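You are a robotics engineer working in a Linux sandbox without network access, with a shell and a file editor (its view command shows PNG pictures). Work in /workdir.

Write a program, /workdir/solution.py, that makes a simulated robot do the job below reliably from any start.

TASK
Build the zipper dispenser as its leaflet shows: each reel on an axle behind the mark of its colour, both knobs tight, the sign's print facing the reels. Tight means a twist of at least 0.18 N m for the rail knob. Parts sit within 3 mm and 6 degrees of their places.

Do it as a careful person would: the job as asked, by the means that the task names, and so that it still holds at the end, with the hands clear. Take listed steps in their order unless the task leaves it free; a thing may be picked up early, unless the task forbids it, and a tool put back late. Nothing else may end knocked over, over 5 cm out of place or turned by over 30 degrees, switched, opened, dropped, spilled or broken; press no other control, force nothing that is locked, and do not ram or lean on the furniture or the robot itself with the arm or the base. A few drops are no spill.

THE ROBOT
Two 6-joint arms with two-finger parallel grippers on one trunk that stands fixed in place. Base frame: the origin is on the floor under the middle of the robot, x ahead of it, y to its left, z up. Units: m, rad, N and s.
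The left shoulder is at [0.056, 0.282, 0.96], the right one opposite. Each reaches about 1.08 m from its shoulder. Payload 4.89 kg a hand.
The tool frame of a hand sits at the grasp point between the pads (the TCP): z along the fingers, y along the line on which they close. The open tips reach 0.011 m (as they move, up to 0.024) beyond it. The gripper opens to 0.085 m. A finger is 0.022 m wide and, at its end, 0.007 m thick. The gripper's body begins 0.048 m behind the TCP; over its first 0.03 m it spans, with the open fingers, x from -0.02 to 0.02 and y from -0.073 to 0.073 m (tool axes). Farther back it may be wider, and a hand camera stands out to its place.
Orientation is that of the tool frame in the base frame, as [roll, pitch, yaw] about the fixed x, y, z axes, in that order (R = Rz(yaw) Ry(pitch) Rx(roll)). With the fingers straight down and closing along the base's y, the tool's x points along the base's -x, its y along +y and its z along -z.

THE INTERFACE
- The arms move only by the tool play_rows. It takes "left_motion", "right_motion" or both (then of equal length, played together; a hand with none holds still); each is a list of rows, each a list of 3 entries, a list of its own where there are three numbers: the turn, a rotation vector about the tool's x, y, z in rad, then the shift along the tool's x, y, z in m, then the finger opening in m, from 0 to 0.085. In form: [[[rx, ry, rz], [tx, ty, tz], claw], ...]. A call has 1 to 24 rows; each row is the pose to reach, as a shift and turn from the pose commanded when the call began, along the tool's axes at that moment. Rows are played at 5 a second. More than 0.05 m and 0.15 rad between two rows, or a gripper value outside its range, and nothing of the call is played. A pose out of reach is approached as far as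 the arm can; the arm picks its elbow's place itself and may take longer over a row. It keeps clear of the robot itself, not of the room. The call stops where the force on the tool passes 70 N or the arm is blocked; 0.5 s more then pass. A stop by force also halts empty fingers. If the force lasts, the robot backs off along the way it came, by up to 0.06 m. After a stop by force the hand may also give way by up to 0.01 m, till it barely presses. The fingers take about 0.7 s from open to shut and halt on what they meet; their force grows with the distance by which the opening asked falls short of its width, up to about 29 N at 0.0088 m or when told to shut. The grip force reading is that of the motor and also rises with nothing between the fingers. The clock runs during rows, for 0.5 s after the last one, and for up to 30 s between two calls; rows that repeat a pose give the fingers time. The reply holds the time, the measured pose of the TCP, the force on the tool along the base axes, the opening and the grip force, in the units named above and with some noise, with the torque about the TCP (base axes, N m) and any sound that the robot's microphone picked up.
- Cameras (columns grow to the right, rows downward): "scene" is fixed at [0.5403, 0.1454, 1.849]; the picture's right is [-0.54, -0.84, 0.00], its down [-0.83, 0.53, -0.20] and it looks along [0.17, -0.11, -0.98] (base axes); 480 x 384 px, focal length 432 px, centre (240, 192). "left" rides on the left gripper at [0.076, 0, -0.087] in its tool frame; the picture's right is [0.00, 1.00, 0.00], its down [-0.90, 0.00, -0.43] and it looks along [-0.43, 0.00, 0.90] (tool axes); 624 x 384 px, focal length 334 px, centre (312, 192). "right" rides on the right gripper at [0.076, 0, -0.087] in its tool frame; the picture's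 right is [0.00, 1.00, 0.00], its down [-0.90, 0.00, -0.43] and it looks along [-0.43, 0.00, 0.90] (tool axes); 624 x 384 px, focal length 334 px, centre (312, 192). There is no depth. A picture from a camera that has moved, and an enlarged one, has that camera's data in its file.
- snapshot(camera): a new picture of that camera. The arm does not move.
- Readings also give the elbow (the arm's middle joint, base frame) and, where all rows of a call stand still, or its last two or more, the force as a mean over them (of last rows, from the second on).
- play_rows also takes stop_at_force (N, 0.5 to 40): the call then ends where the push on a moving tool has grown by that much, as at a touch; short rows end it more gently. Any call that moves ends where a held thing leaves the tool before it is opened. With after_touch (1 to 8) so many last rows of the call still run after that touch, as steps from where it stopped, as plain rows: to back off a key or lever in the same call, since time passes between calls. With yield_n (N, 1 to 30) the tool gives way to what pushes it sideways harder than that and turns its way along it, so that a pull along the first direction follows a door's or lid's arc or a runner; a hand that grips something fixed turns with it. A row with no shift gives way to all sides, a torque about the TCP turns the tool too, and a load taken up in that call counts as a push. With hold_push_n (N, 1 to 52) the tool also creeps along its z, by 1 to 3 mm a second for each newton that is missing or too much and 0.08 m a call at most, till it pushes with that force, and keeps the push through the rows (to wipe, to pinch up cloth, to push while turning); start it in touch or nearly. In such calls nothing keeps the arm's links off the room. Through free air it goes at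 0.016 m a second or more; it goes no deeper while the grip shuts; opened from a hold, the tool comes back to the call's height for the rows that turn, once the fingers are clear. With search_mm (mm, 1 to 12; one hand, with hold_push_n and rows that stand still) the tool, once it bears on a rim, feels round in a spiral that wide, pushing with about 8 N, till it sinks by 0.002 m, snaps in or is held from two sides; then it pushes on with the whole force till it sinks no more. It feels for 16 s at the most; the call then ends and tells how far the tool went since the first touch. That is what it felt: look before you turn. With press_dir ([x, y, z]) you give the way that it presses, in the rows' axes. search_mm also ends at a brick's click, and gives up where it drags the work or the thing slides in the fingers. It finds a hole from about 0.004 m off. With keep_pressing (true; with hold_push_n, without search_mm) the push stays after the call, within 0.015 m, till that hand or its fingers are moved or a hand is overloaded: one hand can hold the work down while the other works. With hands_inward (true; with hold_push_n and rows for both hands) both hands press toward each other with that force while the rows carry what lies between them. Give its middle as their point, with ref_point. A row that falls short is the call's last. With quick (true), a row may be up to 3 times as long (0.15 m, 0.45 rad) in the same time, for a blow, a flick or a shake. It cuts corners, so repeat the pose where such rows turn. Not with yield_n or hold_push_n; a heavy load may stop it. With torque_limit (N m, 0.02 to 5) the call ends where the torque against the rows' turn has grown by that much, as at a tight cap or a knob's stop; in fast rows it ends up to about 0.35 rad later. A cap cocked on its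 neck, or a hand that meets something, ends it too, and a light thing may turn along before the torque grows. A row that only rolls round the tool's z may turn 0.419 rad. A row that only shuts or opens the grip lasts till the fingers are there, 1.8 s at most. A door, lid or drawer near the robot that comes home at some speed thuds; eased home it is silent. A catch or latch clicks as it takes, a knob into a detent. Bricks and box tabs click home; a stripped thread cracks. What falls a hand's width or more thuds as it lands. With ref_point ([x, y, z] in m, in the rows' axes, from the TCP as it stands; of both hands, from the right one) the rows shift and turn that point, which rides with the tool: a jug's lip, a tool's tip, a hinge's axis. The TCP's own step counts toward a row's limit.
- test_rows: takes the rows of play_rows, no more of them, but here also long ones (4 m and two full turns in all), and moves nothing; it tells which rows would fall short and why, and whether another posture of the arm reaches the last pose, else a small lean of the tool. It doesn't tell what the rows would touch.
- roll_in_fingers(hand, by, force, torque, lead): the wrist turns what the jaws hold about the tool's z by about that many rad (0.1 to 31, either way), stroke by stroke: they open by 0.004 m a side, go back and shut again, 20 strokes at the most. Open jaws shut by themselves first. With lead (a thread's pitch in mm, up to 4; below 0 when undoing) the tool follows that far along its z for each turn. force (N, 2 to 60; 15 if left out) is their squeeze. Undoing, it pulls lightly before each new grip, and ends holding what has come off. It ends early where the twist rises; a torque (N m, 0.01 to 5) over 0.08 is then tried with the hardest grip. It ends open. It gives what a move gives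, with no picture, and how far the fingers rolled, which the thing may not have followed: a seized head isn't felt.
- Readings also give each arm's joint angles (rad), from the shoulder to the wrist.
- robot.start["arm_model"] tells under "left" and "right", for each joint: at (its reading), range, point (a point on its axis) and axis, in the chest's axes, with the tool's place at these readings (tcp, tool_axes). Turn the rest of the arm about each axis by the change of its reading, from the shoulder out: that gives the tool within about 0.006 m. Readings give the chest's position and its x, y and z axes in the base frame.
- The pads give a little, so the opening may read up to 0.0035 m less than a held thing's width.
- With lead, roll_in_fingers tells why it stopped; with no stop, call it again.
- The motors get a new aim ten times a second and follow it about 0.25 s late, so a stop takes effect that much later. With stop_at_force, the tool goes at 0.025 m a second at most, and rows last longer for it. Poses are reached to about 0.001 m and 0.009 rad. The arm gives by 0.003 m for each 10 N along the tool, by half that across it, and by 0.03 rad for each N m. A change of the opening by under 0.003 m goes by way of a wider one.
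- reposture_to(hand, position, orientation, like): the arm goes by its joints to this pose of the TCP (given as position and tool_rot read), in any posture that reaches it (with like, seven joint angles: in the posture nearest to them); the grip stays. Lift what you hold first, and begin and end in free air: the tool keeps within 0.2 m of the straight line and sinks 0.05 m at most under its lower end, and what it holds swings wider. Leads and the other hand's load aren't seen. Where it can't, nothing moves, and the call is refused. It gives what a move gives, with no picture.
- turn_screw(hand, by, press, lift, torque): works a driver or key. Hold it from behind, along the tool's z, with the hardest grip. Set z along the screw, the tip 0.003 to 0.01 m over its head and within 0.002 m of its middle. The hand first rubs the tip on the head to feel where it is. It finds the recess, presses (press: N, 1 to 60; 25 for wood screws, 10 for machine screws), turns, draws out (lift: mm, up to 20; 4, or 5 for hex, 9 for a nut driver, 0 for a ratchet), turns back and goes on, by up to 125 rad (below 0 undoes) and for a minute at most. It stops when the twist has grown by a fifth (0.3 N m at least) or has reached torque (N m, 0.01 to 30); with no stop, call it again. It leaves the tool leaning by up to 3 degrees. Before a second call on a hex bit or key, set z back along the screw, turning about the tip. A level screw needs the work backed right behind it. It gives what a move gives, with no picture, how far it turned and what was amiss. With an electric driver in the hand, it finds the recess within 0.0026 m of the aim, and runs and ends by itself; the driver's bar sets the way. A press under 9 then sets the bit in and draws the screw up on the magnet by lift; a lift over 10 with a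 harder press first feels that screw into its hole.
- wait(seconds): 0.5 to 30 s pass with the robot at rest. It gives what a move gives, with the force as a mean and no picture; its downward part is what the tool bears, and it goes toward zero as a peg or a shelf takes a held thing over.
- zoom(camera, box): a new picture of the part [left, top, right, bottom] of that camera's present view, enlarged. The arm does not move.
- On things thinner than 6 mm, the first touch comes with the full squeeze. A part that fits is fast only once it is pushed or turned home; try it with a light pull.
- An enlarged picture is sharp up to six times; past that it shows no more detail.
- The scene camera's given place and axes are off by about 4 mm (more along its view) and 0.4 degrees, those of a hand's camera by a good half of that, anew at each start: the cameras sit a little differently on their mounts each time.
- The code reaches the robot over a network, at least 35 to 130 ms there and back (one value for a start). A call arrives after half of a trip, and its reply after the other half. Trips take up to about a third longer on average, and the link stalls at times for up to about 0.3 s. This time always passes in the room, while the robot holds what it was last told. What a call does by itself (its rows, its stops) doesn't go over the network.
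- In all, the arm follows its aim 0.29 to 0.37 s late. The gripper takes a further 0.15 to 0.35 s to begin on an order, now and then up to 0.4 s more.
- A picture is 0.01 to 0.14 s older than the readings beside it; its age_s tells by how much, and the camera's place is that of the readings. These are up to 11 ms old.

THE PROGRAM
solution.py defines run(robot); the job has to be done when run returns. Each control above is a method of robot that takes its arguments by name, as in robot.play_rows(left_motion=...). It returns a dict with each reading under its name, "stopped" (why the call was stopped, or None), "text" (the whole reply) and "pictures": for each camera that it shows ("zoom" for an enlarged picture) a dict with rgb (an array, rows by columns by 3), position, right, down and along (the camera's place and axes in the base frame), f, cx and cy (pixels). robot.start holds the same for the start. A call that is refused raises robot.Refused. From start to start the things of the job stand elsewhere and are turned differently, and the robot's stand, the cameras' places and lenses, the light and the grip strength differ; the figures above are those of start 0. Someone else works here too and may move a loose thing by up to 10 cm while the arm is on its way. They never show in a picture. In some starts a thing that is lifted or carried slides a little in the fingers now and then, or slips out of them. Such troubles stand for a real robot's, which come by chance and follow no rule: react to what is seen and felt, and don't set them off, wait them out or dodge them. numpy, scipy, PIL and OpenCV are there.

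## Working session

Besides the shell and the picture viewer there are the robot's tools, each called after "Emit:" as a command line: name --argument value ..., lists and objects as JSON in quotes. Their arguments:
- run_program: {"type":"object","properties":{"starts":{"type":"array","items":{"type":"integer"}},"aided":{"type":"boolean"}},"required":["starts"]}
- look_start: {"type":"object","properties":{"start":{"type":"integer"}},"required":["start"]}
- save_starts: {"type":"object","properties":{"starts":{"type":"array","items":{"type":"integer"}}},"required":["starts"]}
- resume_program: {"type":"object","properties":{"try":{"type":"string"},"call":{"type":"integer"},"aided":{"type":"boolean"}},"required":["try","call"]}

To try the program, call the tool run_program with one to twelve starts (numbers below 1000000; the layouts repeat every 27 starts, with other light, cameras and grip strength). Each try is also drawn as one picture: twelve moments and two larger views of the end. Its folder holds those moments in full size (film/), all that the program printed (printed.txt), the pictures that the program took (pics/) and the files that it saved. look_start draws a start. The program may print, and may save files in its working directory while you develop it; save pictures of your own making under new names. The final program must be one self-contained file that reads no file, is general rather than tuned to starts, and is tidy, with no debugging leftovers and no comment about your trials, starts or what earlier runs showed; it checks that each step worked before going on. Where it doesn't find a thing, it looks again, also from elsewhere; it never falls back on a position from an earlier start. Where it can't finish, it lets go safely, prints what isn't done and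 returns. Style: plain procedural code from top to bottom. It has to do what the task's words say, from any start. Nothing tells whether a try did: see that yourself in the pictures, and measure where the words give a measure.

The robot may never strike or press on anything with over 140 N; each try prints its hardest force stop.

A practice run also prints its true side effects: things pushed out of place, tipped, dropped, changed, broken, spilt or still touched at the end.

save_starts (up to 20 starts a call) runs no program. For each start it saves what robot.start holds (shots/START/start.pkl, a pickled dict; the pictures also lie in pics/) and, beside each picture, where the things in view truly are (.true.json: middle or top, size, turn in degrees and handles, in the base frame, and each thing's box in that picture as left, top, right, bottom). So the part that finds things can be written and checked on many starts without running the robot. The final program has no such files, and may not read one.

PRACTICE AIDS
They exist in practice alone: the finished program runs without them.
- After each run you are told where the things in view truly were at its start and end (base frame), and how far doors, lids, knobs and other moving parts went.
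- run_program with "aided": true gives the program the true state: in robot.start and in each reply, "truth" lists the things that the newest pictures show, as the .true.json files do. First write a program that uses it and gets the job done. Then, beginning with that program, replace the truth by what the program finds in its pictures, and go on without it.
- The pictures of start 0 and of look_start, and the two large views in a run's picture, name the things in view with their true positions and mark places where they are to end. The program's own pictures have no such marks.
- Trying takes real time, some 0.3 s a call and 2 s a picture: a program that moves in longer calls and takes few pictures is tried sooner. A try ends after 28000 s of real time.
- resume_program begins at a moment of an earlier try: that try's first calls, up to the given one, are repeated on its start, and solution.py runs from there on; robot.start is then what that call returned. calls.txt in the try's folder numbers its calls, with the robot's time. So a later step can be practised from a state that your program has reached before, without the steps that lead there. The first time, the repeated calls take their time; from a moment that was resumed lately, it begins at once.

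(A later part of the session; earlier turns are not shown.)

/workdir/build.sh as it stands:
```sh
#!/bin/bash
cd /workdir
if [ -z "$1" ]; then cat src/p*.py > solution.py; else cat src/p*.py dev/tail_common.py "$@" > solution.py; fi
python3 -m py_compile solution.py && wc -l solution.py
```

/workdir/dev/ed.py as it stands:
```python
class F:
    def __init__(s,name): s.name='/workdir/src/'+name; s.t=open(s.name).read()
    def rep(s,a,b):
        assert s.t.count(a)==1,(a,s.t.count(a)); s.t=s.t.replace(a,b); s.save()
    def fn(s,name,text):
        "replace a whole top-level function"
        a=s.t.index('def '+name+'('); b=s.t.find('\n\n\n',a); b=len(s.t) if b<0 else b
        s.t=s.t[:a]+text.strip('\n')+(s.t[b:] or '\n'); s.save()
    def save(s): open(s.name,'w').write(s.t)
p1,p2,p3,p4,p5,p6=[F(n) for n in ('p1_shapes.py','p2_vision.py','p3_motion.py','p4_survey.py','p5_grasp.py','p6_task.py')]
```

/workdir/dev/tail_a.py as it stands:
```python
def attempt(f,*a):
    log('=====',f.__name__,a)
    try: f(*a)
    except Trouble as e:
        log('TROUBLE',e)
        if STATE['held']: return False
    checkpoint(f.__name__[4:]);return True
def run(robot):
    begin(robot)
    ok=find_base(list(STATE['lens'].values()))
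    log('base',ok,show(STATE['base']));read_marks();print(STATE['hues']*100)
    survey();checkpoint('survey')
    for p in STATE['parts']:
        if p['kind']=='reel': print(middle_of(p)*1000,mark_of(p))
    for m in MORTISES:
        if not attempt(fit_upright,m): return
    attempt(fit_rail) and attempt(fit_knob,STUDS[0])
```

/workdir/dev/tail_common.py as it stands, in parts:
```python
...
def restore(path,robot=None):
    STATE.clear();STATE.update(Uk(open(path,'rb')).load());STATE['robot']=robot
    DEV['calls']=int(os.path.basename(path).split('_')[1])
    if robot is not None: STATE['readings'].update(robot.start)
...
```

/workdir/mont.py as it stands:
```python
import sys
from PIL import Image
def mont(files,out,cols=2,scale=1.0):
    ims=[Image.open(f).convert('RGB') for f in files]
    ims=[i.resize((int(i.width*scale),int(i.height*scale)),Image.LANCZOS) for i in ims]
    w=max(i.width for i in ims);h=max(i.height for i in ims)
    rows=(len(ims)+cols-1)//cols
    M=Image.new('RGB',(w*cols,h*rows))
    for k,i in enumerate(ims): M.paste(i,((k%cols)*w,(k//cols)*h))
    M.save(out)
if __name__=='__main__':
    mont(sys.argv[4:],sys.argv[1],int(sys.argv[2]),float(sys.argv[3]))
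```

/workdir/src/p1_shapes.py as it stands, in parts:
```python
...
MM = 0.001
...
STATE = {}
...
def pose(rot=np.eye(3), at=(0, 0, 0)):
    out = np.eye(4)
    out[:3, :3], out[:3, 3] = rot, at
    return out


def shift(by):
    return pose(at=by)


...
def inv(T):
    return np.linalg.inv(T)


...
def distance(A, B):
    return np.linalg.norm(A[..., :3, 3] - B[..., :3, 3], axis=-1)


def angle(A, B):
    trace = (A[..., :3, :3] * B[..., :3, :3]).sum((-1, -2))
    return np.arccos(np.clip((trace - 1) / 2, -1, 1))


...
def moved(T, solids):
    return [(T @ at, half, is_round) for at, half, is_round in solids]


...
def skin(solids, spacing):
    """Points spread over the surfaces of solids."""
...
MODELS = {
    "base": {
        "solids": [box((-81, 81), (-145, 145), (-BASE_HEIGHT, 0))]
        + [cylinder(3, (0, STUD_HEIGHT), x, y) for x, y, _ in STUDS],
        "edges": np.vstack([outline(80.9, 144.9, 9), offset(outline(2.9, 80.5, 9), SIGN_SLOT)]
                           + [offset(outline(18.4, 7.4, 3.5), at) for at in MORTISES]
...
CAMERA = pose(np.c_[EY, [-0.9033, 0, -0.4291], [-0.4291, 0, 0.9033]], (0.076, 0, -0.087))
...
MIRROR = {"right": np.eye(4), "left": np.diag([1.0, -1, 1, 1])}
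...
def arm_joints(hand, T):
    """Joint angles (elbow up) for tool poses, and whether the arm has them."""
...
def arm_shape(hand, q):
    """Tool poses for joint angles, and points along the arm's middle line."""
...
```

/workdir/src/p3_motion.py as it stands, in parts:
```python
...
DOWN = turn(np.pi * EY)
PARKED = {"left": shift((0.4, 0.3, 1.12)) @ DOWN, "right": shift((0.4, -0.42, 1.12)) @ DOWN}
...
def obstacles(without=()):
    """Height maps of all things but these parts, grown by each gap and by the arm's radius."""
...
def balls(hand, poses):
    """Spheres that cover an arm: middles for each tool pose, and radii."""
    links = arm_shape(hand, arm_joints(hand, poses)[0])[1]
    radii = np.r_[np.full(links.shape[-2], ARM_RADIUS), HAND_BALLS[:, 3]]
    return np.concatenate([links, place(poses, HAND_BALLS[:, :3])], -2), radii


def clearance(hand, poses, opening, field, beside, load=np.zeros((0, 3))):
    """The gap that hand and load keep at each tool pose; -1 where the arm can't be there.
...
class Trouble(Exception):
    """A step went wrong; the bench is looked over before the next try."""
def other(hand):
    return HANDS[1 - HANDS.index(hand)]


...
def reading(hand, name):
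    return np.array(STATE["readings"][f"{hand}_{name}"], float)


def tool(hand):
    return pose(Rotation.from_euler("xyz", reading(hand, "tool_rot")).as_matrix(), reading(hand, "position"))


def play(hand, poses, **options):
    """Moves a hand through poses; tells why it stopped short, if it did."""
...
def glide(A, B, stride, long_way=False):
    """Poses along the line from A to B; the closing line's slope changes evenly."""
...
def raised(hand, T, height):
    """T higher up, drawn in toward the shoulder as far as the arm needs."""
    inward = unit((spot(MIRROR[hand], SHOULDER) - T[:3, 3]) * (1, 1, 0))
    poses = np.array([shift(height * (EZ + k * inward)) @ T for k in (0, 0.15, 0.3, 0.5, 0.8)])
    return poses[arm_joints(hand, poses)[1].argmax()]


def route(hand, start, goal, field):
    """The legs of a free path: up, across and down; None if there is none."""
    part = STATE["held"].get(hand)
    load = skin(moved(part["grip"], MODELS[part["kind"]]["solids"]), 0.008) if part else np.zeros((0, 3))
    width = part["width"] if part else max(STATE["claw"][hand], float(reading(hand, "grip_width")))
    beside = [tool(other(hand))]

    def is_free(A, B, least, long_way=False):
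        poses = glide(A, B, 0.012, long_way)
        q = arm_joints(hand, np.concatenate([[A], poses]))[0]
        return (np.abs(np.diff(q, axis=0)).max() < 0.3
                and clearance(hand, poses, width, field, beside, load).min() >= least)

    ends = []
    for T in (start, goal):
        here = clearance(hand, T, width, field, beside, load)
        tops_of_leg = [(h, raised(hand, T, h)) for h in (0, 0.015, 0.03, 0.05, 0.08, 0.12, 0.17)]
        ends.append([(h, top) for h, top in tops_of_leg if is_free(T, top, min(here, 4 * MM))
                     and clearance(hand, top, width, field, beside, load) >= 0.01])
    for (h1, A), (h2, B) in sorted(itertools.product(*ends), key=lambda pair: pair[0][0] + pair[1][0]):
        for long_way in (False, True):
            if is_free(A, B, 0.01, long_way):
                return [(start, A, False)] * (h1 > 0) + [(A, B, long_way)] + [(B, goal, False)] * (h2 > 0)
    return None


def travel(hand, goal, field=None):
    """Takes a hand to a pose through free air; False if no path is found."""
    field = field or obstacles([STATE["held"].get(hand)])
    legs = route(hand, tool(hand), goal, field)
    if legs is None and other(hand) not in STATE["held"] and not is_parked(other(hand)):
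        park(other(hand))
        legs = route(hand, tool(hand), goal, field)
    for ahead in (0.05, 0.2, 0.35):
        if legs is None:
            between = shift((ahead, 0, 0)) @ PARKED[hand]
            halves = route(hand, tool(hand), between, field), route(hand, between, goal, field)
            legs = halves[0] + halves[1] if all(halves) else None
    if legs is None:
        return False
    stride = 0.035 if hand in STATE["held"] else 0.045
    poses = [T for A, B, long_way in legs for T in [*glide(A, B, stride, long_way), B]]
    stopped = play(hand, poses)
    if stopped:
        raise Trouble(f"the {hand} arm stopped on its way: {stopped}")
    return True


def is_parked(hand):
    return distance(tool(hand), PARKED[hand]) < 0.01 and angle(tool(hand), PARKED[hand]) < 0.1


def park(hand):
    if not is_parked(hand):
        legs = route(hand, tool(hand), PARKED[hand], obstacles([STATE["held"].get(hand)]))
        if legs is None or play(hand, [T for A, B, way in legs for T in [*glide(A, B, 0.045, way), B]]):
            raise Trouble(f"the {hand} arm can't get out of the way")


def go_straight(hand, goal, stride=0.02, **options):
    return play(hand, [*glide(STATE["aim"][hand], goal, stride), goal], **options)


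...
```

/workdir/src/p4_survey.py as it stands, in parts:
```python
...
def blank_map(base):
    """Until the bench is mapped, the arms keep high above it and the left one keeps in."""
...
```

```bash
cd /workdir; tail -4 runs/012_start0/calls.txt | cut -c1-300; ls runs/012_start0/pics | tail -3; cat runs/012_start0/pics/$(ls runs/012_start0/pics | grep json | tail -1)
```

```text
111 178.8 s play_rows
112 178.9 s snapshot
113 180.9 s play_rows
114 181.0 s snapshot
135_left.png
137_left.json
137_left.png
{"position": [0.5514, 0.3617, 1.121], "right": [-0.0055, -1.0, 0.002], "down": [-1.0, 0.0054, -0.0053], "along": [0.0053, -0.0019, -1.0], "f": 334.1, "cx": 312.0, "cy": 192.0, "age_s": 0.028}
```

```bash
cd /workdir; cat > /tmp/t.py <<'EOF'
exec(open('/workdir/dev/vt.py').read())
restore('/workdir/runs/007_start0/ck_127_survey.pkl')
blank_map(STATE['base']['pose'][:3,3])
def settool(h,T): STATE['readings'].update({h+'_position':T[:3,3],h+'_tool_rot':Rotation.from_matrix(T[:3,:3]).as_euler('xyz'),h+'_grip_width':0.0})
cam=pose(np.c_[[0,-1,0],[-1,0,0],[0,0,-1]],(0.5514,0.3617,1.121))
T=cam@inv(CAMERA);settool('left',T);settool('right',PARKED['right'])
print(T,arm_joints('left',T),arm_joints('left',PARKED['left']))
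F=obstacles()
print(clearance('left',T,0,F,[PARKED['right']]))
for lw in (0,1):
    P=glide(T,PARKED['left'],0.012,lw);print(clearance('left',P,0,F,[PARKED['right']])*1000);print(arm_joints('left',P)[0][:,5]);print(balls('left',P)[0][...,1].max(1))
EOF
python3 /tmp/t.py
```

```text
[[ 0.9  0.   0.4  0.5]
 [ 0.  -1.   0.   0.4]
 [ 0.4  0.  -0.9  1. ]
 [ 0.   0.   0.   1. ]] (array([-0.2, -0.2,  2.3,  2.5,  1.5,  2.9]), np.True_) (array([-0. , -0.4,  1.9,  1.6,  1.6, -0. ]), np.True_)
0.015
[   15.    15.    15.    15.    15.    15.    15.    15.    15.    15.    15.    15.    15. -1000. -1000. -1000. -1000. -1000. -1000. -1000. -1000. -1000. -1000. -1000. -1000. -1000. -1000. -1000.
 -1000. -1000. -1000. -1000. -1000. -1000. -1000. -1000. -1000. -1000. -1000. -1000. -1000. -1000. -1000. -1000. -1000. -1000. -1000.    15.    15.    15.    15.    15.    15.    15.    15.    15.
    15.    15.    15.    15.    15.    15.    15.    15.    15.    15.    15.    15.    15.    15.    15.    15.    15.    15.    15.    15.    15.    15.    15.    15.    15.    15.    15.    15.
    15.    15.    15.    15.    15.    15.    15.    15.    15.    15.    15.    15.    15.]
[ 2.9  2.9  2.9  2.8  2.8  2.8  2.7  2.7  2.6  2.6  2.6  2.5  2.5  2.4  2.4  2.4  2.3  2.3  2.3  2.2  2.2  2.2  2.1  2.1  2.1  2.   2.   1.9  1.9  1.9  1.8  1.8  1.8  1.8  1.7  1.7  1.7  1.6  1.6
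  1.6  1.5  1.5  1.5  1.4  1.4  1.4  1.4  1.3  1.3  1.3  1.2  1.2  1.2  1.2  1.1  1.1  1.1  1.   1.   1.   1.   0.9  0.9  0.9  0.9  0.8  0.8  0.8  0.7  0.7  0.7  0.7  0.6  0.6  0.6  0.6  0.5  0.5
  0.5  0.4  0.4  0.4  0.4  0.3  0.3  0.3  0.2  0.2  0.2  0.1  0.1  0.1  0.1  0.  -0.  -0.  -0. ]
[0.5 0.5 0.5 0.5 0.5 0.5 0.5 0.5 0.5 0.5 0.5 0.5 0.5 0.5 0.5 0.5 0.5 0.5 0.5 0.5 0.5 0.5 0.5 0.5 0.5 0.5 0.5 0.5 0.5 0.5 0.5 0.5 0.5 0.5 0.5 0.5 0.5 0.5 0.5 0.5 0.5 0.5 0.5 0.5 0.5 0.5 0.5 0.5 0.5
 0.5 0.5 0.5 0.5 0.5 0.5 0.5 0.5 0.5 0.5 0.5 0.5 0.5 0.5 0.5 0.5 0.5 0.5 0.5 0.5 0.5 0.5 0.5 0.5 0.5 0.5 0.4 0.4 0.4 0.4 0.4 0.4 0.4 0.4 0.4 0.4 0.4 0.4 0.4 0.4 0.4 0.4 0.4 0.4 0.4 0.4 0.4 0.4]
[   15. -1000. -1000. -1000. -1000. -1000. -1000. -1000. -1000. -1000.    15.    15.    15.    15.    15.    15.    15.    15.    15.    15.    15.    15.    15.    15.    15.    15.    15.    15.
    15.    15.    15.    15.    15.    15.    15.    15.    15.    15.    15.    15.    15.    15.    15.    15.    15.    15.    15.    15.    15.    15.    15.    15.    15.    15.    15.    15.
    15.    15.    15.    15.    15.    15.    15.    15.    15.    15.    15.    15.    15.    15.    15.    15.    15.    15.    15.    15.    15.    15.    15.    15.    15.    15.    15.    15.
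    15.    15.    15.    15.    15.    15.    15.    15.    15.    15.    15.    15.    15.]
[ 3.   3.   3.   3.1  3.1 -3.1 -3.1 -3.1 -3.  -3.  -2.9 -2.9 -2.9 -2.8 -2.8 -2.7 -2.7 -2.7 -2.6 -2.6 -2.5 -2.5 -2.5 -2.4 -2.4 -2.3 -2.3 -2.3 -2.2 -2.2 -2.2 -2.1 -2.1 -2.  -2.  -2.  -1.9 -1.9 -1.9
 -1.8 -1.8 -1.8 -1.7 -1.7 -1.7 -1.6 -1.6 -1.6 -1.5 -1.5 -1.5 -1.4 -1.4 -1.4 -1.3 -1.3 -1.3 -1.2 -1.2 -1.2 -1.2 -1.1 -1.1 -1.1 -1.  -1.  -1.  -0.9 -0.9 -0.9 -0.8 -0.8 -0.8 -0.8 -0.7 -0.7 -0.7 -0.6
 -0.6 -0.6 -0.5 -0.5 -0.5 -0.4 -0.4 -0.4 -0.3 -0.3 -0.3 -0.2 -0.2 -0.2 -0.1 -0.1 -0.1 -0.1 -0. ]
[0.5 0.5 0.5 0.5 0.5 0.5 0.5 0.5 0.5 0.5 0.4 0.4 0.4 0.4 0.4 0.4 0.4 0.4 0.4 0.4 0.4 0.4 0.4 0.4 0.4 0.4 0.4 0.4 0.4 0.4 0.4 0.4 0.4 0.4 0.4 0.4 0.4 0.4 0.4 0.4 0.4 0.4 0.4 0.4 0.4 0.4 0.4 0.4 0.4
 0.4 0.4 0.4 0.4 0.4 0.4 0.4 0.4 0.4 0.4 0.4 0.4 0.4 0.4 0.4 0.4 0.4 0.4 0.4 0.4 0.4 0.4 0.4 0.4 0.4 0.4 0.4 0.4 0.4 0.4 0.4 0.4 0.4 0.4 0.4 0.4 0.4 0.4 0.4 0.4 0.4 0.4 0.4 0.4 0.4 0.4 0.4 0.4]
```

```bash
cd /workdir; cat > /tmp/e.py <<'EOF'
exec(open('/workdir/dev/ed.py').read())
p3.fn('glide','''
def eased(length, spin, stride):
    """Shares of a way, from 0 to 1, that start and end gently."""
    count = int(np.ceil(max(length / stride, spin / (3 * stride), 1)))
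    t = np.cumsum([0, 0.35, 0.7] + [1] * (count - 2) + [0.7, 0.35] if count > 1 else [0, 1.0])
    return t[:, None] / t[-1]


def glide(A, B, stride, long_way=False):
    """Poses along the line from A to B; the closing line's slope changes evenly."""
    a, b = (Rotation.from_matrix((T @ DOWN)[:3, :3]).as_euler("ZXY") for T in (A, B))
    change = (b - a + np.pi) % (2 * np.pi) - np.pi
    change[0] -= long_way * np.sign(change[0]) * 2 * np.pi
    spin = np.hypot(np.hypot(change[0], change[2]), change[1]) + 0.5 * min(abs(change[0]), abs(change[2]))
    t = eased(distance(A, B), spin, stride)
    poses = np.tile(np.eye(4), (len(t), 1, 1))
    poses[:, :3, :3] = Rotation.from_euler("ZXY", a + t * change).as_matrix()
    poses[:, :3, 3] = A[:3, 3] + t * (B - A)[:3, 3]
    return poses @ DOWN


def swing(hand, A, B, stride):
    """Poses from A to B as all joints turn evenly."""
    a, b = arm_joints(hand, np.array([A, B]))[0]
    poses = arm_shape(hand, np.linspace(a, b, 21))[0]
    t = eased(20 * distance(poses[1:], poses[:-1]).max(), 20 * angle(poses[1:], poses[:-1]).max(), stride)
    return arm_shape(hand, a + t * (b - a))[0]
''')
p3.fn('route','''
def route(hand, start, goal, field):
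    """The poses of a free path: up, across and down; None if there is none."""
    part = STATE["held"].get(hand)
    load = skin(moved(part["grip"], MODELS[part["kind"]]["solids"]), 0.008) if part else np.zeros((0, 3))
    width = part["width"] if part else max(STATE["claw"][hand], float(reading(hand, "grip_width")))
    beside, stride = [tool(other(hand))], 0.035 if part else 0.045
    ways = [glide, functools.partial(glide, long_way=True)] + ([] if part else [functools.partial(swing, hand)])

    def is_free(poses, least):
        return (np.abs(np.diff(arm_joints(hand, poses)[0], axis=0)).max() < 0.3
                and all(clearance(hand, some, width, field, beside, load).min() >= least
                        for some in (poses[1::6], poses[1:])))

    ends = []
    for T in (start, goal):
        here = clearance(hand, T, width, field, beside, load)
        tops_of_leg = [(h, raised(hand, T, h)) for h in (0, 0.015, 0.03, 0.05, 0.08, 0.12, 0.17)]
        ends.append([(h, top) for h, top in tops_of_leg if is_free(glide(T, top, 0.012), min(here, 4 * MM))
                     and clearance(hand, top, width, field, beside, load) >= 0.01])
    for (h1, A), (h2, B) in sorted(itertools.product(*ends), key=lambda pair: pair[0][0] + pair[1][0]):
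        for way in ways:
            if is_free(way(A, B, 0.012), 0.01):
                legs = [glide(start, A, stride)] * (h1 > 0) + [way(A, B, stride)] + [glide(B, goal, stride)] * (h2 > 0)
                return [T for leg in legs for T in [*leg[1:], leg[-1]]]
    return None


def route_with_detours(hand, goal, field):
    poses = route(hand, tool(hand), goal, field)
    for by in ((0.05, 0, 0), (0.2, 0.12, 0), (0.35, 0.12, 0), (0.2, 0, 0.1), (0.2, 0.3, 0.05)):
        if poses is None:
            between = MIRROR[hand] @ shift(by) @ PARKED["right"] @ MIRROR[hand]
            second = route(hand, between, goal, field)
            first = second and route(hand, tool(hand), between, field)
            poses = first and first + second
    return poses
''')
p3.fn('travel','''
def travel(hand, goal, field=None):
    """Takes a hand to a pose through free air; False if no path is found."""
    field = field or obstacles([STATE["held"].get(hand)])
    poses = route(hand, tool(hand), goal, field)
    if poses is None:
        if other(hand) not in STATE["held"] and goal is not PARKED[hand]:
            park(other(hand))
        poses = route_with_detours(hand, goal, field)
    if poses is None:
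        return False
    stopped = play(hand, poses)
    if stopped:
        raise Trouble(f"the {hand} arm stopped on its way: {stopped}")
    return True
''')
p3.fn('park','''
def park(hand):
    if not is_parked(hand) and not travel(hand, PARKED[hand]):
        raise Trouble(f"the {hand} arm can't get out of the way")
''')
p3.rep('''[*glide(STATE["aim"][hand], goal, stride), goal]''','''[*glide(STATE["aim"][hand], goal, stride)[1:], goal]''')
EOF
python3 /tmp/e.py; cat >> /tmp/t.py <<'EOF'
STATE['claw']={'left':0,'right':0}
t=time.time();P=route('left',T,PARKED['left'],F);print(len(P),time.time()-t);P=np.array([T]+P);print(distance(P[1:],P[:-1])*1000,angle(P[1:],P[:-1])*100)
EOF
python3 /tmp/t.py | tail -3; ./build.sh dev/tail_log.py dev/tail_a.py
```

```text
 0.4 0.4 0.4 0.4 0.4 0.4 0.4 0.4 0.4 0.4 0.4 0.4 0.4 0.4 0.4 0.4 0.4 0.4 0.4 0.4 0.4 0.4 0.4 0.4 0.4 0.4 0.4 0.4 0.4 0.4 0.4 0.4 0.4 0.4 0.4 0.4 0.4 0.4 0.4 0.4 0.4 0.4 0.4 0.4 0.4 0.4 0.4 0.4 0.4]
27 0.0634317398071289
[1.7 3.5 5.1 5.3 5.5 5.7 6.  6.2 6.4 6.6 6.8 7.  7.2 7.4 7.6 7.8 8.1 8.3 8.5 8.7 8.9 9.1 9.3 9.5 6.7 3.4 0. ] [ 4.6  9.1 13.  13.  13.1 13.1 13.1 13.1 13.1 13.1 13.1 13.1 13.1 13.2 13.2 13.2 13.2 13.2 13.2 13.2 13.2 13.2 13.2 13.2  9.3  4.6  0. ]
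1839 solution.py
```

Emit:
run_program --starts '[0]' --aided true

```text
start 0: the program ran to its end; ended at 762 s after 305 calls; force stops 0; side effects: none; picture: runs/013_start0/film.png
truly, at the start (base frame, m): slotted upright middle [0.724, -0.367, 0.781], turned 57.0 degrees; slotted upright middle [0.813, -0.349, 0.781], turned 94.0 degrees; slotted upright middle [0.938, -0.091, 0.781], turned -18.0 degrees; slotted upright middle [0.608, 0.055, 0.781], turned 8.0 degrees; slotted upright middle [0.647, -0.321, 0.79], turned 159.0 degrees; reel axle middle [0.653, 0.408, 0.767], turned 180.0 degrees; black zipper tape reel middle [0.744, 0.298, 0.791], turned 180.0 degrees; reel axle middle [0.653, 0.318, 0.767], turned 180.0 degrees; pink zipper tape reel middle [0.863, 0.418, 0.791], turned 180.0 degrees; reel axle middle [0.647, -0.142, 0.767], turned 180.0 degrees; teal zipper tape reel middle [0.745, 0.418, 0.791], turned 180.0 degrees; reel axle middle [0.647, -0.232, 0.767], turned 180.0 degrees; yellow zipper tape reel middle [0.862, 0.298, 0.791], turned 180.0 degrees; guide rail middle [0.657, 0.073, 0.756], turned -90.0 degrees; header sign middle [0.894, -0.197, 0.828], turned -90.0 degrees; rail knob middle [0.654, 0.253, 0.759], turned -90.0 degrees
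truly, at the end (base frame, m): slotted upright middle [0.813, 0.073, 0.796], turned -90.0 degrees; slotted upright middle [0.813, 0.129, 0.796], turned -90.0 degrees; slotted upright middle [0.938, -0.091, 0.781], turned -18.0 degrees; slotted upright middle [0.812, 0.185, 0.796], turned -90.0 degrees; slotted upright middle [0.814, 0.017, 0.796], turned 90.0 degrees; reel axle middle [0.653, 0.408, 0.767], turned 180.0 degrees; black zipper tape reel middle [0.745, 0.298, 0.791], turned 180.0 degrees; reel axle middle [0.653, 0.318, 0.767], turned 180.0 degrees; pink zipper tape reel middle [0.863, 0.418, 0.791], turned 180.0 degrees; teal zipper tape reel middle [0.745, 0.418, 0.791], turned 180.0 degrees; yellow zipper tape reel middle [0.863, 0.298, 0.791], turned 180.0 degrees; guide rail middle [0.657, 0.073, 0.756], turned -90.0 degrees; header sign middle [0.897, -0.197, 0.828], turned -90.0 degrees; rail knob middle [0.736, 0.201, 0.795], turned 129.0 degrees; rail knob middle [0.717, -0.272, 0.759], turned -90.0 degrees; green parts board middle [0.772, 0.073, 0.754], turned -90.0 degrees
0.6849, 0.0758, 0.8594]
right_tool_rot: [-1.998, 0.145, -0.326]
right_ft_force: [-0.3, 0.4, 0.5]
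right_mean force: [0.02, -0.03, 0.02]
right_moment: [-0.01, -0.02, -0.01]
right_grip_width: 0.0291
right_finger_force: 0.1
right_joint angles: [0.25, 0.927, 0.0, 1.642, 3.395, 0.651, -2.046]
right_elbow: [0.3884, -0.3285, 1.2128]
chest position: [0.0, 0.0001, 0.9599]
chest axes: [[1.0, 0.0, 0.0], [0.0, 1.0, 0.0], [0.0, 0.0, 1.0]]
fingers rolled: 18.5
strokes: 7
[300 t=711 real=668] t: 710.9
left_position: [0.7345, 0.2006, 0.8255]
left_tool_rot: [3.103, -0.11, 0.386]
left_ft_force: [-0.9, -0.2, -0.5]
left_mean force: [-0.3, 0.34, -0.25]
left_moment: [0.01, -0.02, 0.01]
left_grip_width: 0.0383
left_finger_force: 0.1
left_joint angles: [0.133, 0.661, 0.0, 1.571, 2.347, 1.592, -2.627]
left_elbow: [0.3178, 0.3777, 1.2951]
right_position: [0.6849, 0.0758, 0.8594]
right_tool_rot: [-1.998, 0.145, -0.326]
right_ft_force: [0.4, 0.1, -0.1]
right_mean force: [-0.21, -0.3, -0.13]
right_moment: [0.04, 0.03, -0.02]
right_grip_width: 0.0291
right_finger_force: 0.0
right_joint angles: [0.25, 0.927, 0.0, 1.642, 3.395, 0.651, -2.046]
right_elbow: [0.3884, -0.3285, 1.2128]
chest position: [0.0, 0.0001, 0.9599]
chest axes: [[1.0, 0.0, 0.0], [0.0, 1.0, 0.0], [0.0, 0.0, 1.0]]
fingers rolled: 15.708
strokes: 6
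   [301] roll_in_fingers stopped: the twist at the wrist rose to the torque asked for
[301 t=758 real=722] t: 758.0
left_position: [0.7337, 0.2004, 0.8257]
left_tool_rot: [-3.128, 0.114, -2.936]
left_ft_force: [-0.8, -0.2, 0.2]
left_mean force: [-0.02, -0.11, 0.0]
left_moment: [0.02, -0.01, 0.02]
left_grip_width: 0.0376
left_finger_force: 0.1
left_joint angles: [0.133, 0.661, 0.0, 1.569, 2.342, 1.595, 0.337]
left_elbow: [0.3178, 0.3756, 1.2951]
right_position: [0.6849, 0.0758, 0.8594]
right_tool_rot: [-1.998, 0.145, -0.326]
right_ft_force: [0.4, -0.3, 0.0]
right_mean force: [-0.15, -0.02, 0.17]
right_moment: [0.03, 0.0, 0.0]
right_grip_width: 0.0291
right_finger_force: 0.0
right_joint angles: [0.25, 0.927, 0.0, 1.642, 3.395, 0.651, -2.046]
right_elbow: [0.3884, -0.3285, 1.2128]
chest position: [0.0, 0.0001, 0.9599]
chest axes: [[1.0, 0.0, 0.0], [0.0, 1.0, 0.0], [0.0, 0.0, 1.0]]
fingers rolled: 6.301
strokes: 5
stopped: the twist at the wrist rose to the torque asked for
[305 t=762 real=726]  refit confirm knob sup 0.56 moved [-0.2  0.4 -0.1] [0.3 0.4 0.3] anchor [('l', 0.87, array([ 1.5, -0. , -0.3])), ('r', 0.51, array([-0.4,  0.1,  1. ]))]
[305 t=762 real=726] checkpoint knob
```

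```bash
cd /workdir; grep -v -E '^(left_|right_|chest)' runs/013_start0/printed.txt | cut -c1-220 | tail -n +22
```

```text
     knob [653.8 251.4 755.5] tilt 4.5 yaw 0.4 sup 0.67 lik 0.90
     knob [ 716.7 -273.3  756.8] tilt 7.0 yaw -0.1 sup 0.64 lik 0.94
     ? sign [ 902.7 -217.6  828.1] tilt 3.7 yaw -0.1 sup 0.49 lik 0.83
     ? upright [ 807.5 -230.3  754.5] tilt 88.0 yaw -90.0 sup 0.41 lik 0.54
[133 t=210 real=215] checkpoint survey
[744.2 297.3 790.5] (-42, 84, 0)
[744.  417.2 790.9] (-42, 84, 0)
[862.  417.1 791.3] (-42, 28, 0)
[133 t=210 real=215] ===== fit_upright ((11, 112, 0),)
[138 t=250 real=239] inspect True upright [607.6  53.9 777. ] tilt 0.1 yaw 98.4 sup 0.74 cpu 0.6
[138 t=250 real=240] plan left cost 0.13 w 50  z pick [  -0.1   -0.1 -100. ] z place [  -0.1    0.  -100. ] tcp in part [ 0.   0.  51.4] to [813.7 184.2 770.8]
[146 t=266 real=251]  refit check_grip upright sup 0.85 moved [-1.1 -0.3  1. ] [ 0.1  0.9 -0.1] anchor []
[146 t=266 real=251]  picked, width 50.1 force [ 0.3  0.4 -0.5]
[148 t=272 real=256]  refit check_grip upright sup 0.83 moved [-0.6  0.1 -0.6] [ 0.2 -0.5 -0.1] anchor []
[154 t=282 real=265]  refit line_up upright sup 0.76 moved [ 1.1 -0.1 -1. ] [-0.4 -0.7 -0. ] anchor [('l', 0.85, array([-0.2, -0.1,  0.2])), ('r', 0.86, array([0.2, 0.1, 1.3]))]
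[157 t=289 real=271]   push left 0.2 [-0.5  0.6  3.5] [ 20. -40.  10.]
[158 t=291 real=275]   push left 0.1 [-2.4  0.  17.2] [ 10. 130.  20.]
[162 t=296 real=279]  refit confirm upright sup 0.82 moved [-0.2 -0.8 -0.4] [-1.  -0.  -0.1] anchor [('l', 0.9, array([-0.3, -0.2,  0.2])), ('r', 0.85, array([0.2, 0.1, 1.1]))]
[162 t=296 real=279] checkpoint upright
[162 t=296 real=279] ===== fit_upright ((11, 56, 0),)
[166 t=305 real=287] inspect True upright [ 812.  -350.4  776.1] tilt 0.2 yaw 3.9 sup 0.81 cpu 0.6
[166 t=305 real=287] plan right cost 0.61 w 50  z pick [  3.3 -49.5 -86.8] z place [ -0.1  50.  -86.6] tcp in part [-0.  -3.7 52.4] to [813.7 128.2 770.8]
[176 t=330 real=301]  refit check_grip upright sup 0.77 moved [-0.4  0.5 -0.7] [ 0.2 -0.5 -0.1] anchor []
[176 t=330 real=301]  picked, width 49.8 force [ 0.   0.1 -0.1]
[179 t=339 real=308]  refit check_grip upright sup 0.67 moved [-0.   0.8  0.4] [0.1 0.4 0.3] anchor []
[184 t=346 real=315]  refit line_up upright sup 0.62 moved [ 1.1  0.6 -3.2] [ 0.3  0.7 -1.2] anchor [('r', 0.55, array([ 0.7,  1.1, -0.7])), ('l', 0.84, array([-0. , -0.1,  0. ]))]
[187 t=354 real=323]   push left 1.1 [ 0.3 -2.7  5.1] [-170. -140.   50.]
[188 t=357 real=327]   push left 0.4 [-4.6 -3.1 15.4] [ -60. -160.   50.]
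[192 t=362 real=332]  refit confirm upright sup 0.77 moved [-0.3  0.1  0. ] [-0.2 -0.3  0. ] anchor [('l', 0.95, array([-0.4,  0.1,  0.1])), ('r', 0.83, array([ 1.3, -0.3,  0.6]))]
[192 t=362 real=332] checkpoint upright
[192 t=362 real=332] ===== fit_upright ((11, 0, 0),)
[196 t=371 real=338] inspect True upright [ 722.  -366.9  777.6] tilt 0.2 yaw -32.8 sup 0.84 cpu 0.7
[196 t=371 real=338] plan right cost 0.34 w 50  z pick [-14.3 -21.8 -96.5] z place [ -0.1  25.9 -96.6] tcp in part [ 0.  -4.5 50.9] to [813.7  72.2 770.7]
[205 t=389 real=348]  refit check_grip upright sup 0.65 moved [-0.2  1.3  0.9] [ 0.1 -0.1  0.1] anchor []
[205 t=389 real=348]  picked, width 50.1 force [ 0.2 -0.3 -0.5]
[208 t=397 real=354]  refit check_grip upright sup 0.74 moved [-0.4  0.3 -0.3] [ 0.3  0.4 -0.1] anchor []
[213 t=404 real=360]  refit line_up upright sup 0.71 moved [-0.2  0.4 -0.8] [ 0.  -0.2 -0. ] anchor [('r', 0.86, array([-0.7, -0.6,  1. ])), ('l', 0.82, array([-0.5, -0.4,  0.1]))]
   [216] play_rows stopped: stopped in row 10 (right hand): the force on the tool changed by as much as was asked; the commanded pose now lies on the row's line, as far along as the tool got
[216 t=408 real=364]   push left 14.5 [-0.9 -0.2 -0.6] [-10.  60. -20.]
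[220 t=413 real=369]  refit line_up upright sup 0.71 moved [0.1 0.6 1.4] [ 0.1  0.  -0.2] anchor [('r', 0.87, array([-0.5, -0.8,  0.9])), ('l', 0.89, array([-0.7, -0.1, -0.1]))]
[223 t=420 real=376]   push left 0.2 [ 0.3 -1.7  3.9] [ 0. 70.  0.]
[224 t=422 real=380]   push left -0.3 [-0.8  1.5 13.5] [ 90. 320. -60.]
[228 t=427 real=384]  refit confirm upright sup 0.64 moved [ 0.4  0.4 -0.4] [-0.3 -0.  -0.6] anchor [('l', 0.91, array([-0.4, -0.3, -0.3])), ('r', 0.92, array([-0.6, -0.9,  0.7]))]
[228 t=427 real=384] checkpoint upright
[228 t=427 real=384] ===== fit_upright ((11, -56, 0),)
[232 t=435 real=391] inspect True upright [ 647.1 -321.4  786.2] tilt 0.4 yaw 69.3 sup 0.77 cpu 0.7
[232 t=435 real=391] plan right cost 0.49 w 24  z pick [  -0.7    0.  -100. ] z place [  -0.1    0.  -100. ] tcp in part [-0.   0.  56.7] to [813.7  16.2 770.7]
[242 t=458 real=406]  refit check_grip upright sup 0.71 moved [-0.2  0.9  0.3] [0.1 0.3 0.1] anchor []
[242 t=458 real=406]  picked, width 24.1 force [ 0.2  0.6 -0.7]
[244 t=463 real=411]  refit check_grip upright sup 0.72 moved [0.8 0.3 0.1] [ 0.1 -0.2 -0.2] anchor []
[249 t=471 real=420]  refit line_up upright sup 0.68 moved [ 0.6  0.1 -0.6] [ 0.  -0.6 -0.3] anchor [('r', 0.86, array([ 0.4, -1.2,  1.3])), ('l', 0.8, array([-1., -0.,  0.]))]
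[252 t=478 real=428]   push left 0.7 [-2.   2.7  5.8] [110. -50.  30.]
[253 t=481 real=432]   push left 0.5 [-2.7  0.9 15. ] [-110.   20.   20.]
[257 t=486 real=436]  refit confirm upright sup 0.76 moved [-0.6  1.7  0.3] [-0.3  0.3 -0.5] anchor [('l', 0.87, array([-0.6, -0.3, -0.4])), ('r', 0.57, array([0.3, 0.3, 1.2]))]
[257 t=486 real=436] checkpoint upright
[257 t=486 real=436] ===== fit_upright ((11, -112, 0),)
[261 t=493 real=441] inspect True upright [938.2 -91.5 776.4] tilt 0.3 yaw 72.1 sup 0.72 cpu 0.6
[261 t=493 real=445] TROUBLE the upright can't be gripped where it lies
[261 t=493 real=445] checkpoint upright
[261 t=493 real=445] ===== fit_rail ()
[266 t=510 real=454] inspect True rail [657.5  72.6 758.1] tilt 1.3 yaw 0.1 sup 0.83 cpu 0.8
[266 t=510 real=455] plan right cost 0.92 w 16  z pick [   2.3    0.4 -100. ] z place [  -0.1    0.  -100. ] tcp in part [  0. -30.  32.] to [735.7  72.2 770.8]
[271 t=524 real=461] TROUBLE the rail has been moved
[271 t=524 real=461] checkpoint rail
[271 t=524 real=461] ===== fit_knob ((-67, 128, 0),)
[279 t=543 real=474] inspect True knob [653.8 251.7 756.9] tilt 4.9 yaw 15.6 sup 0.58 cpu 2.4
[279 t=543 real=475] plan left cost 0.50 w 25  z pick [  6.9  -5.1 -99.6] z place [  -0.1    0.  -100. ] tcp in part [ 0.   0.  34.6] to [735.7 200.2 784.8]
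[287 t=562 real=488]  refit check_grip knob sup 0.62 moved [-2.6 -1.1  3.4] [ 0.9 -1.9  0.8] anchor []
[287 t=562 real=488]  picked, width 25.4 force [ 0.7  0.2 -0.1]
[289 t=564 real=491]  refit check_grip knob sup 0.66 moved [ 0.2 -0.4  0.1] [ 0.1 -0.1  0. ] anchor []
[295 t=574 real=504]  refit line_up knob sup 0.62 moved [ 2.4 -0.1 -5.3] [-0.8  8.4  0.6] anchor [('l', 0.73, array([ 0.1, -0.2, -0.4])), ('r', 0.79, array([ 0.4, -0.1,  1.1]))]
   [298] play_rows stopped: stopped in row 11 (left hand): the force on the tool changed by as much as was asked; the commanded pose now lies on the row's line, as far along as the tool got
[298 t=582 real=512]   push left 9.7 [-0.4 -0.8  0.7] [-10. -20.  10.]
[299 t=648 real=597] t: 647.7
fingers rolled: 18.5
strokes: 7
[300 t=711 real=668] t: 710.9
fingers rolled: 15.708
strokes: 6
   [301] roll_in_fingers stopped: the twist at the wrist rose to the torque asked for
[301 t=758 real=722] t: 758.0
fingers rolled: 6.301
strokes: 5
stopped: the twist at the wrist rose to the torque asked for
[305 t=762 real=726]  refit confirm knob sup 0.56 moved [-0.2  0.4 -0.1] [0.3 0.4 0.3] anchor [('l', 0.87, array([ 1.5, -0. , -0.3])), ('r', 0.51, array([-0.4,  0.1,  1. ]))]
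[305 t=762 real=726] checkpoint knob
```

```bash
cd /workdir; head -24 runs/013_start0/printed.txt | cut -c1-200; cd runs/013_start0; ls *.jpg | tr '\n' ' '; python3 ../../mont.py /tmp/a.png 1 1 o0184_line*.jpg o0213_line*.jpg o0295_line*.jpg o0279_inspect*.jpg
```

```text
[29 t=70 real=42] base True base [802.6  72.3 760.1] tilt 0.0 yaw 0.1 sup 0.00
[[31.9 33.2 34.9]
 [39.6 27.7 32.7]
 [15.9 41.1 43. ]
 [46.5 41.2 12.3]]
[133 t=210 real=215] survey 49 cpu 65
     base [802.7  72.2 759.7] tilt 0.0 yaw 0.0 sup 0.00 lik 0.00
     sign [ 893.6 -197.8  826.9] tilt 3.4 yaw -0.0 sup 0.78 lik 1.00
     reel [744.2 297.3 790.5] tilt 89.9 yaw 0.0 sup 0.88 lik 0.88
     reel [744.  417.2 790.9] tilt 90.0 yaw 0.0 sup 0.82 lik 0.86
     reel [862.  417.1 791.3] tilt 89.9 yaw 0.1 sup 0.80 lik 0.87
     rail [656.6  72.2 759. ] tilt 1.3 yaw 0.0 sup 0.65 lik 1.00
     upright [ 722.9 -367.4  778.2] tilt 0.1 yaw -32.7 sup 0.83 lik 0.77
     upright [607.7  54.3 777.6] tilt 0.3 yaw 98.4 sup 0.79 lik 0.85
     upright [937.5 -91.7 776.7] tilt 0.3 yaw 72.3 sup 0.78 lik 0.87
     upright [ 646.1 -321.5  786.9] tilt 0.1 yaw 69.2 sup 0.79 lik 0.83
     upright [ 811.9 -349.4  778. ] tilt 0.3 yaw 4.0 sup 0.81 lik 0.66
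     axle [ 647.  -142.6  765.6] tilt 92.2 yaw -0.1 sup 0.77 lik 0.90
     axle [ 646.9 -232.7  765.8] tilt 91.5 yaw 0.1 sup 0.73 lik 0.95
     axle [652.2 407.3 766.2] tilt 90.0 yaw -0.2 sup 0.70 lik 0.86
     axle [652.6 317.5 765.3] tilt 89.9 yaw 0.0 sup 0.61 lik 0.86
     knob [653.8 251.4 755.5] tilt 4.5 yaw 0.4 sup 0.67 lik 0.90
     knob [ 716.7 -273.3  756.8] tilt 7.0 yaw -0.1 sup 0.64 lik 0.94
     ? sign [ 902.7 -217.6  828.1] tilt 3.7 yaw -0.1 sup 0.49 lik 0.83
o0138_inspect_upright.jpg o0146_check_grip_upright.jpg o0148_check_grip_upright.jpg o0154_line_up_upright.jpg o0162_confirm_upright.jpg o0166_inspect_upright.jpg o0176_check_grip_upright.jpg o0179_check_grip_upright.jpg o0184_line_up_upright.jpg o0192_confirm_upright.jpg o0196_inspect_upright.jpg o0205_check_grip_upright.jpg o0208_check_grip_upright.jpg o0213_line_up_upright.jpg o0220_line_up_upright.jpg o0228_confirm_upright.jpg o0232_inspect_upright.jpg o0242_check_grip_upright.jpg o0244_check_grip_upright.jpg o0249_line_up_upright.jpg o0257_confirm_upright.jpg o0261_inspect_upright.jpg o0266_inspect_rail.jpg o0279_inspect_knob.jpg o0287_check_grip_knob.jpg o0289_check_grip_knob.jpg o0295_line_up_knob.jpg o0305_confirm_knob.jpg 
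```

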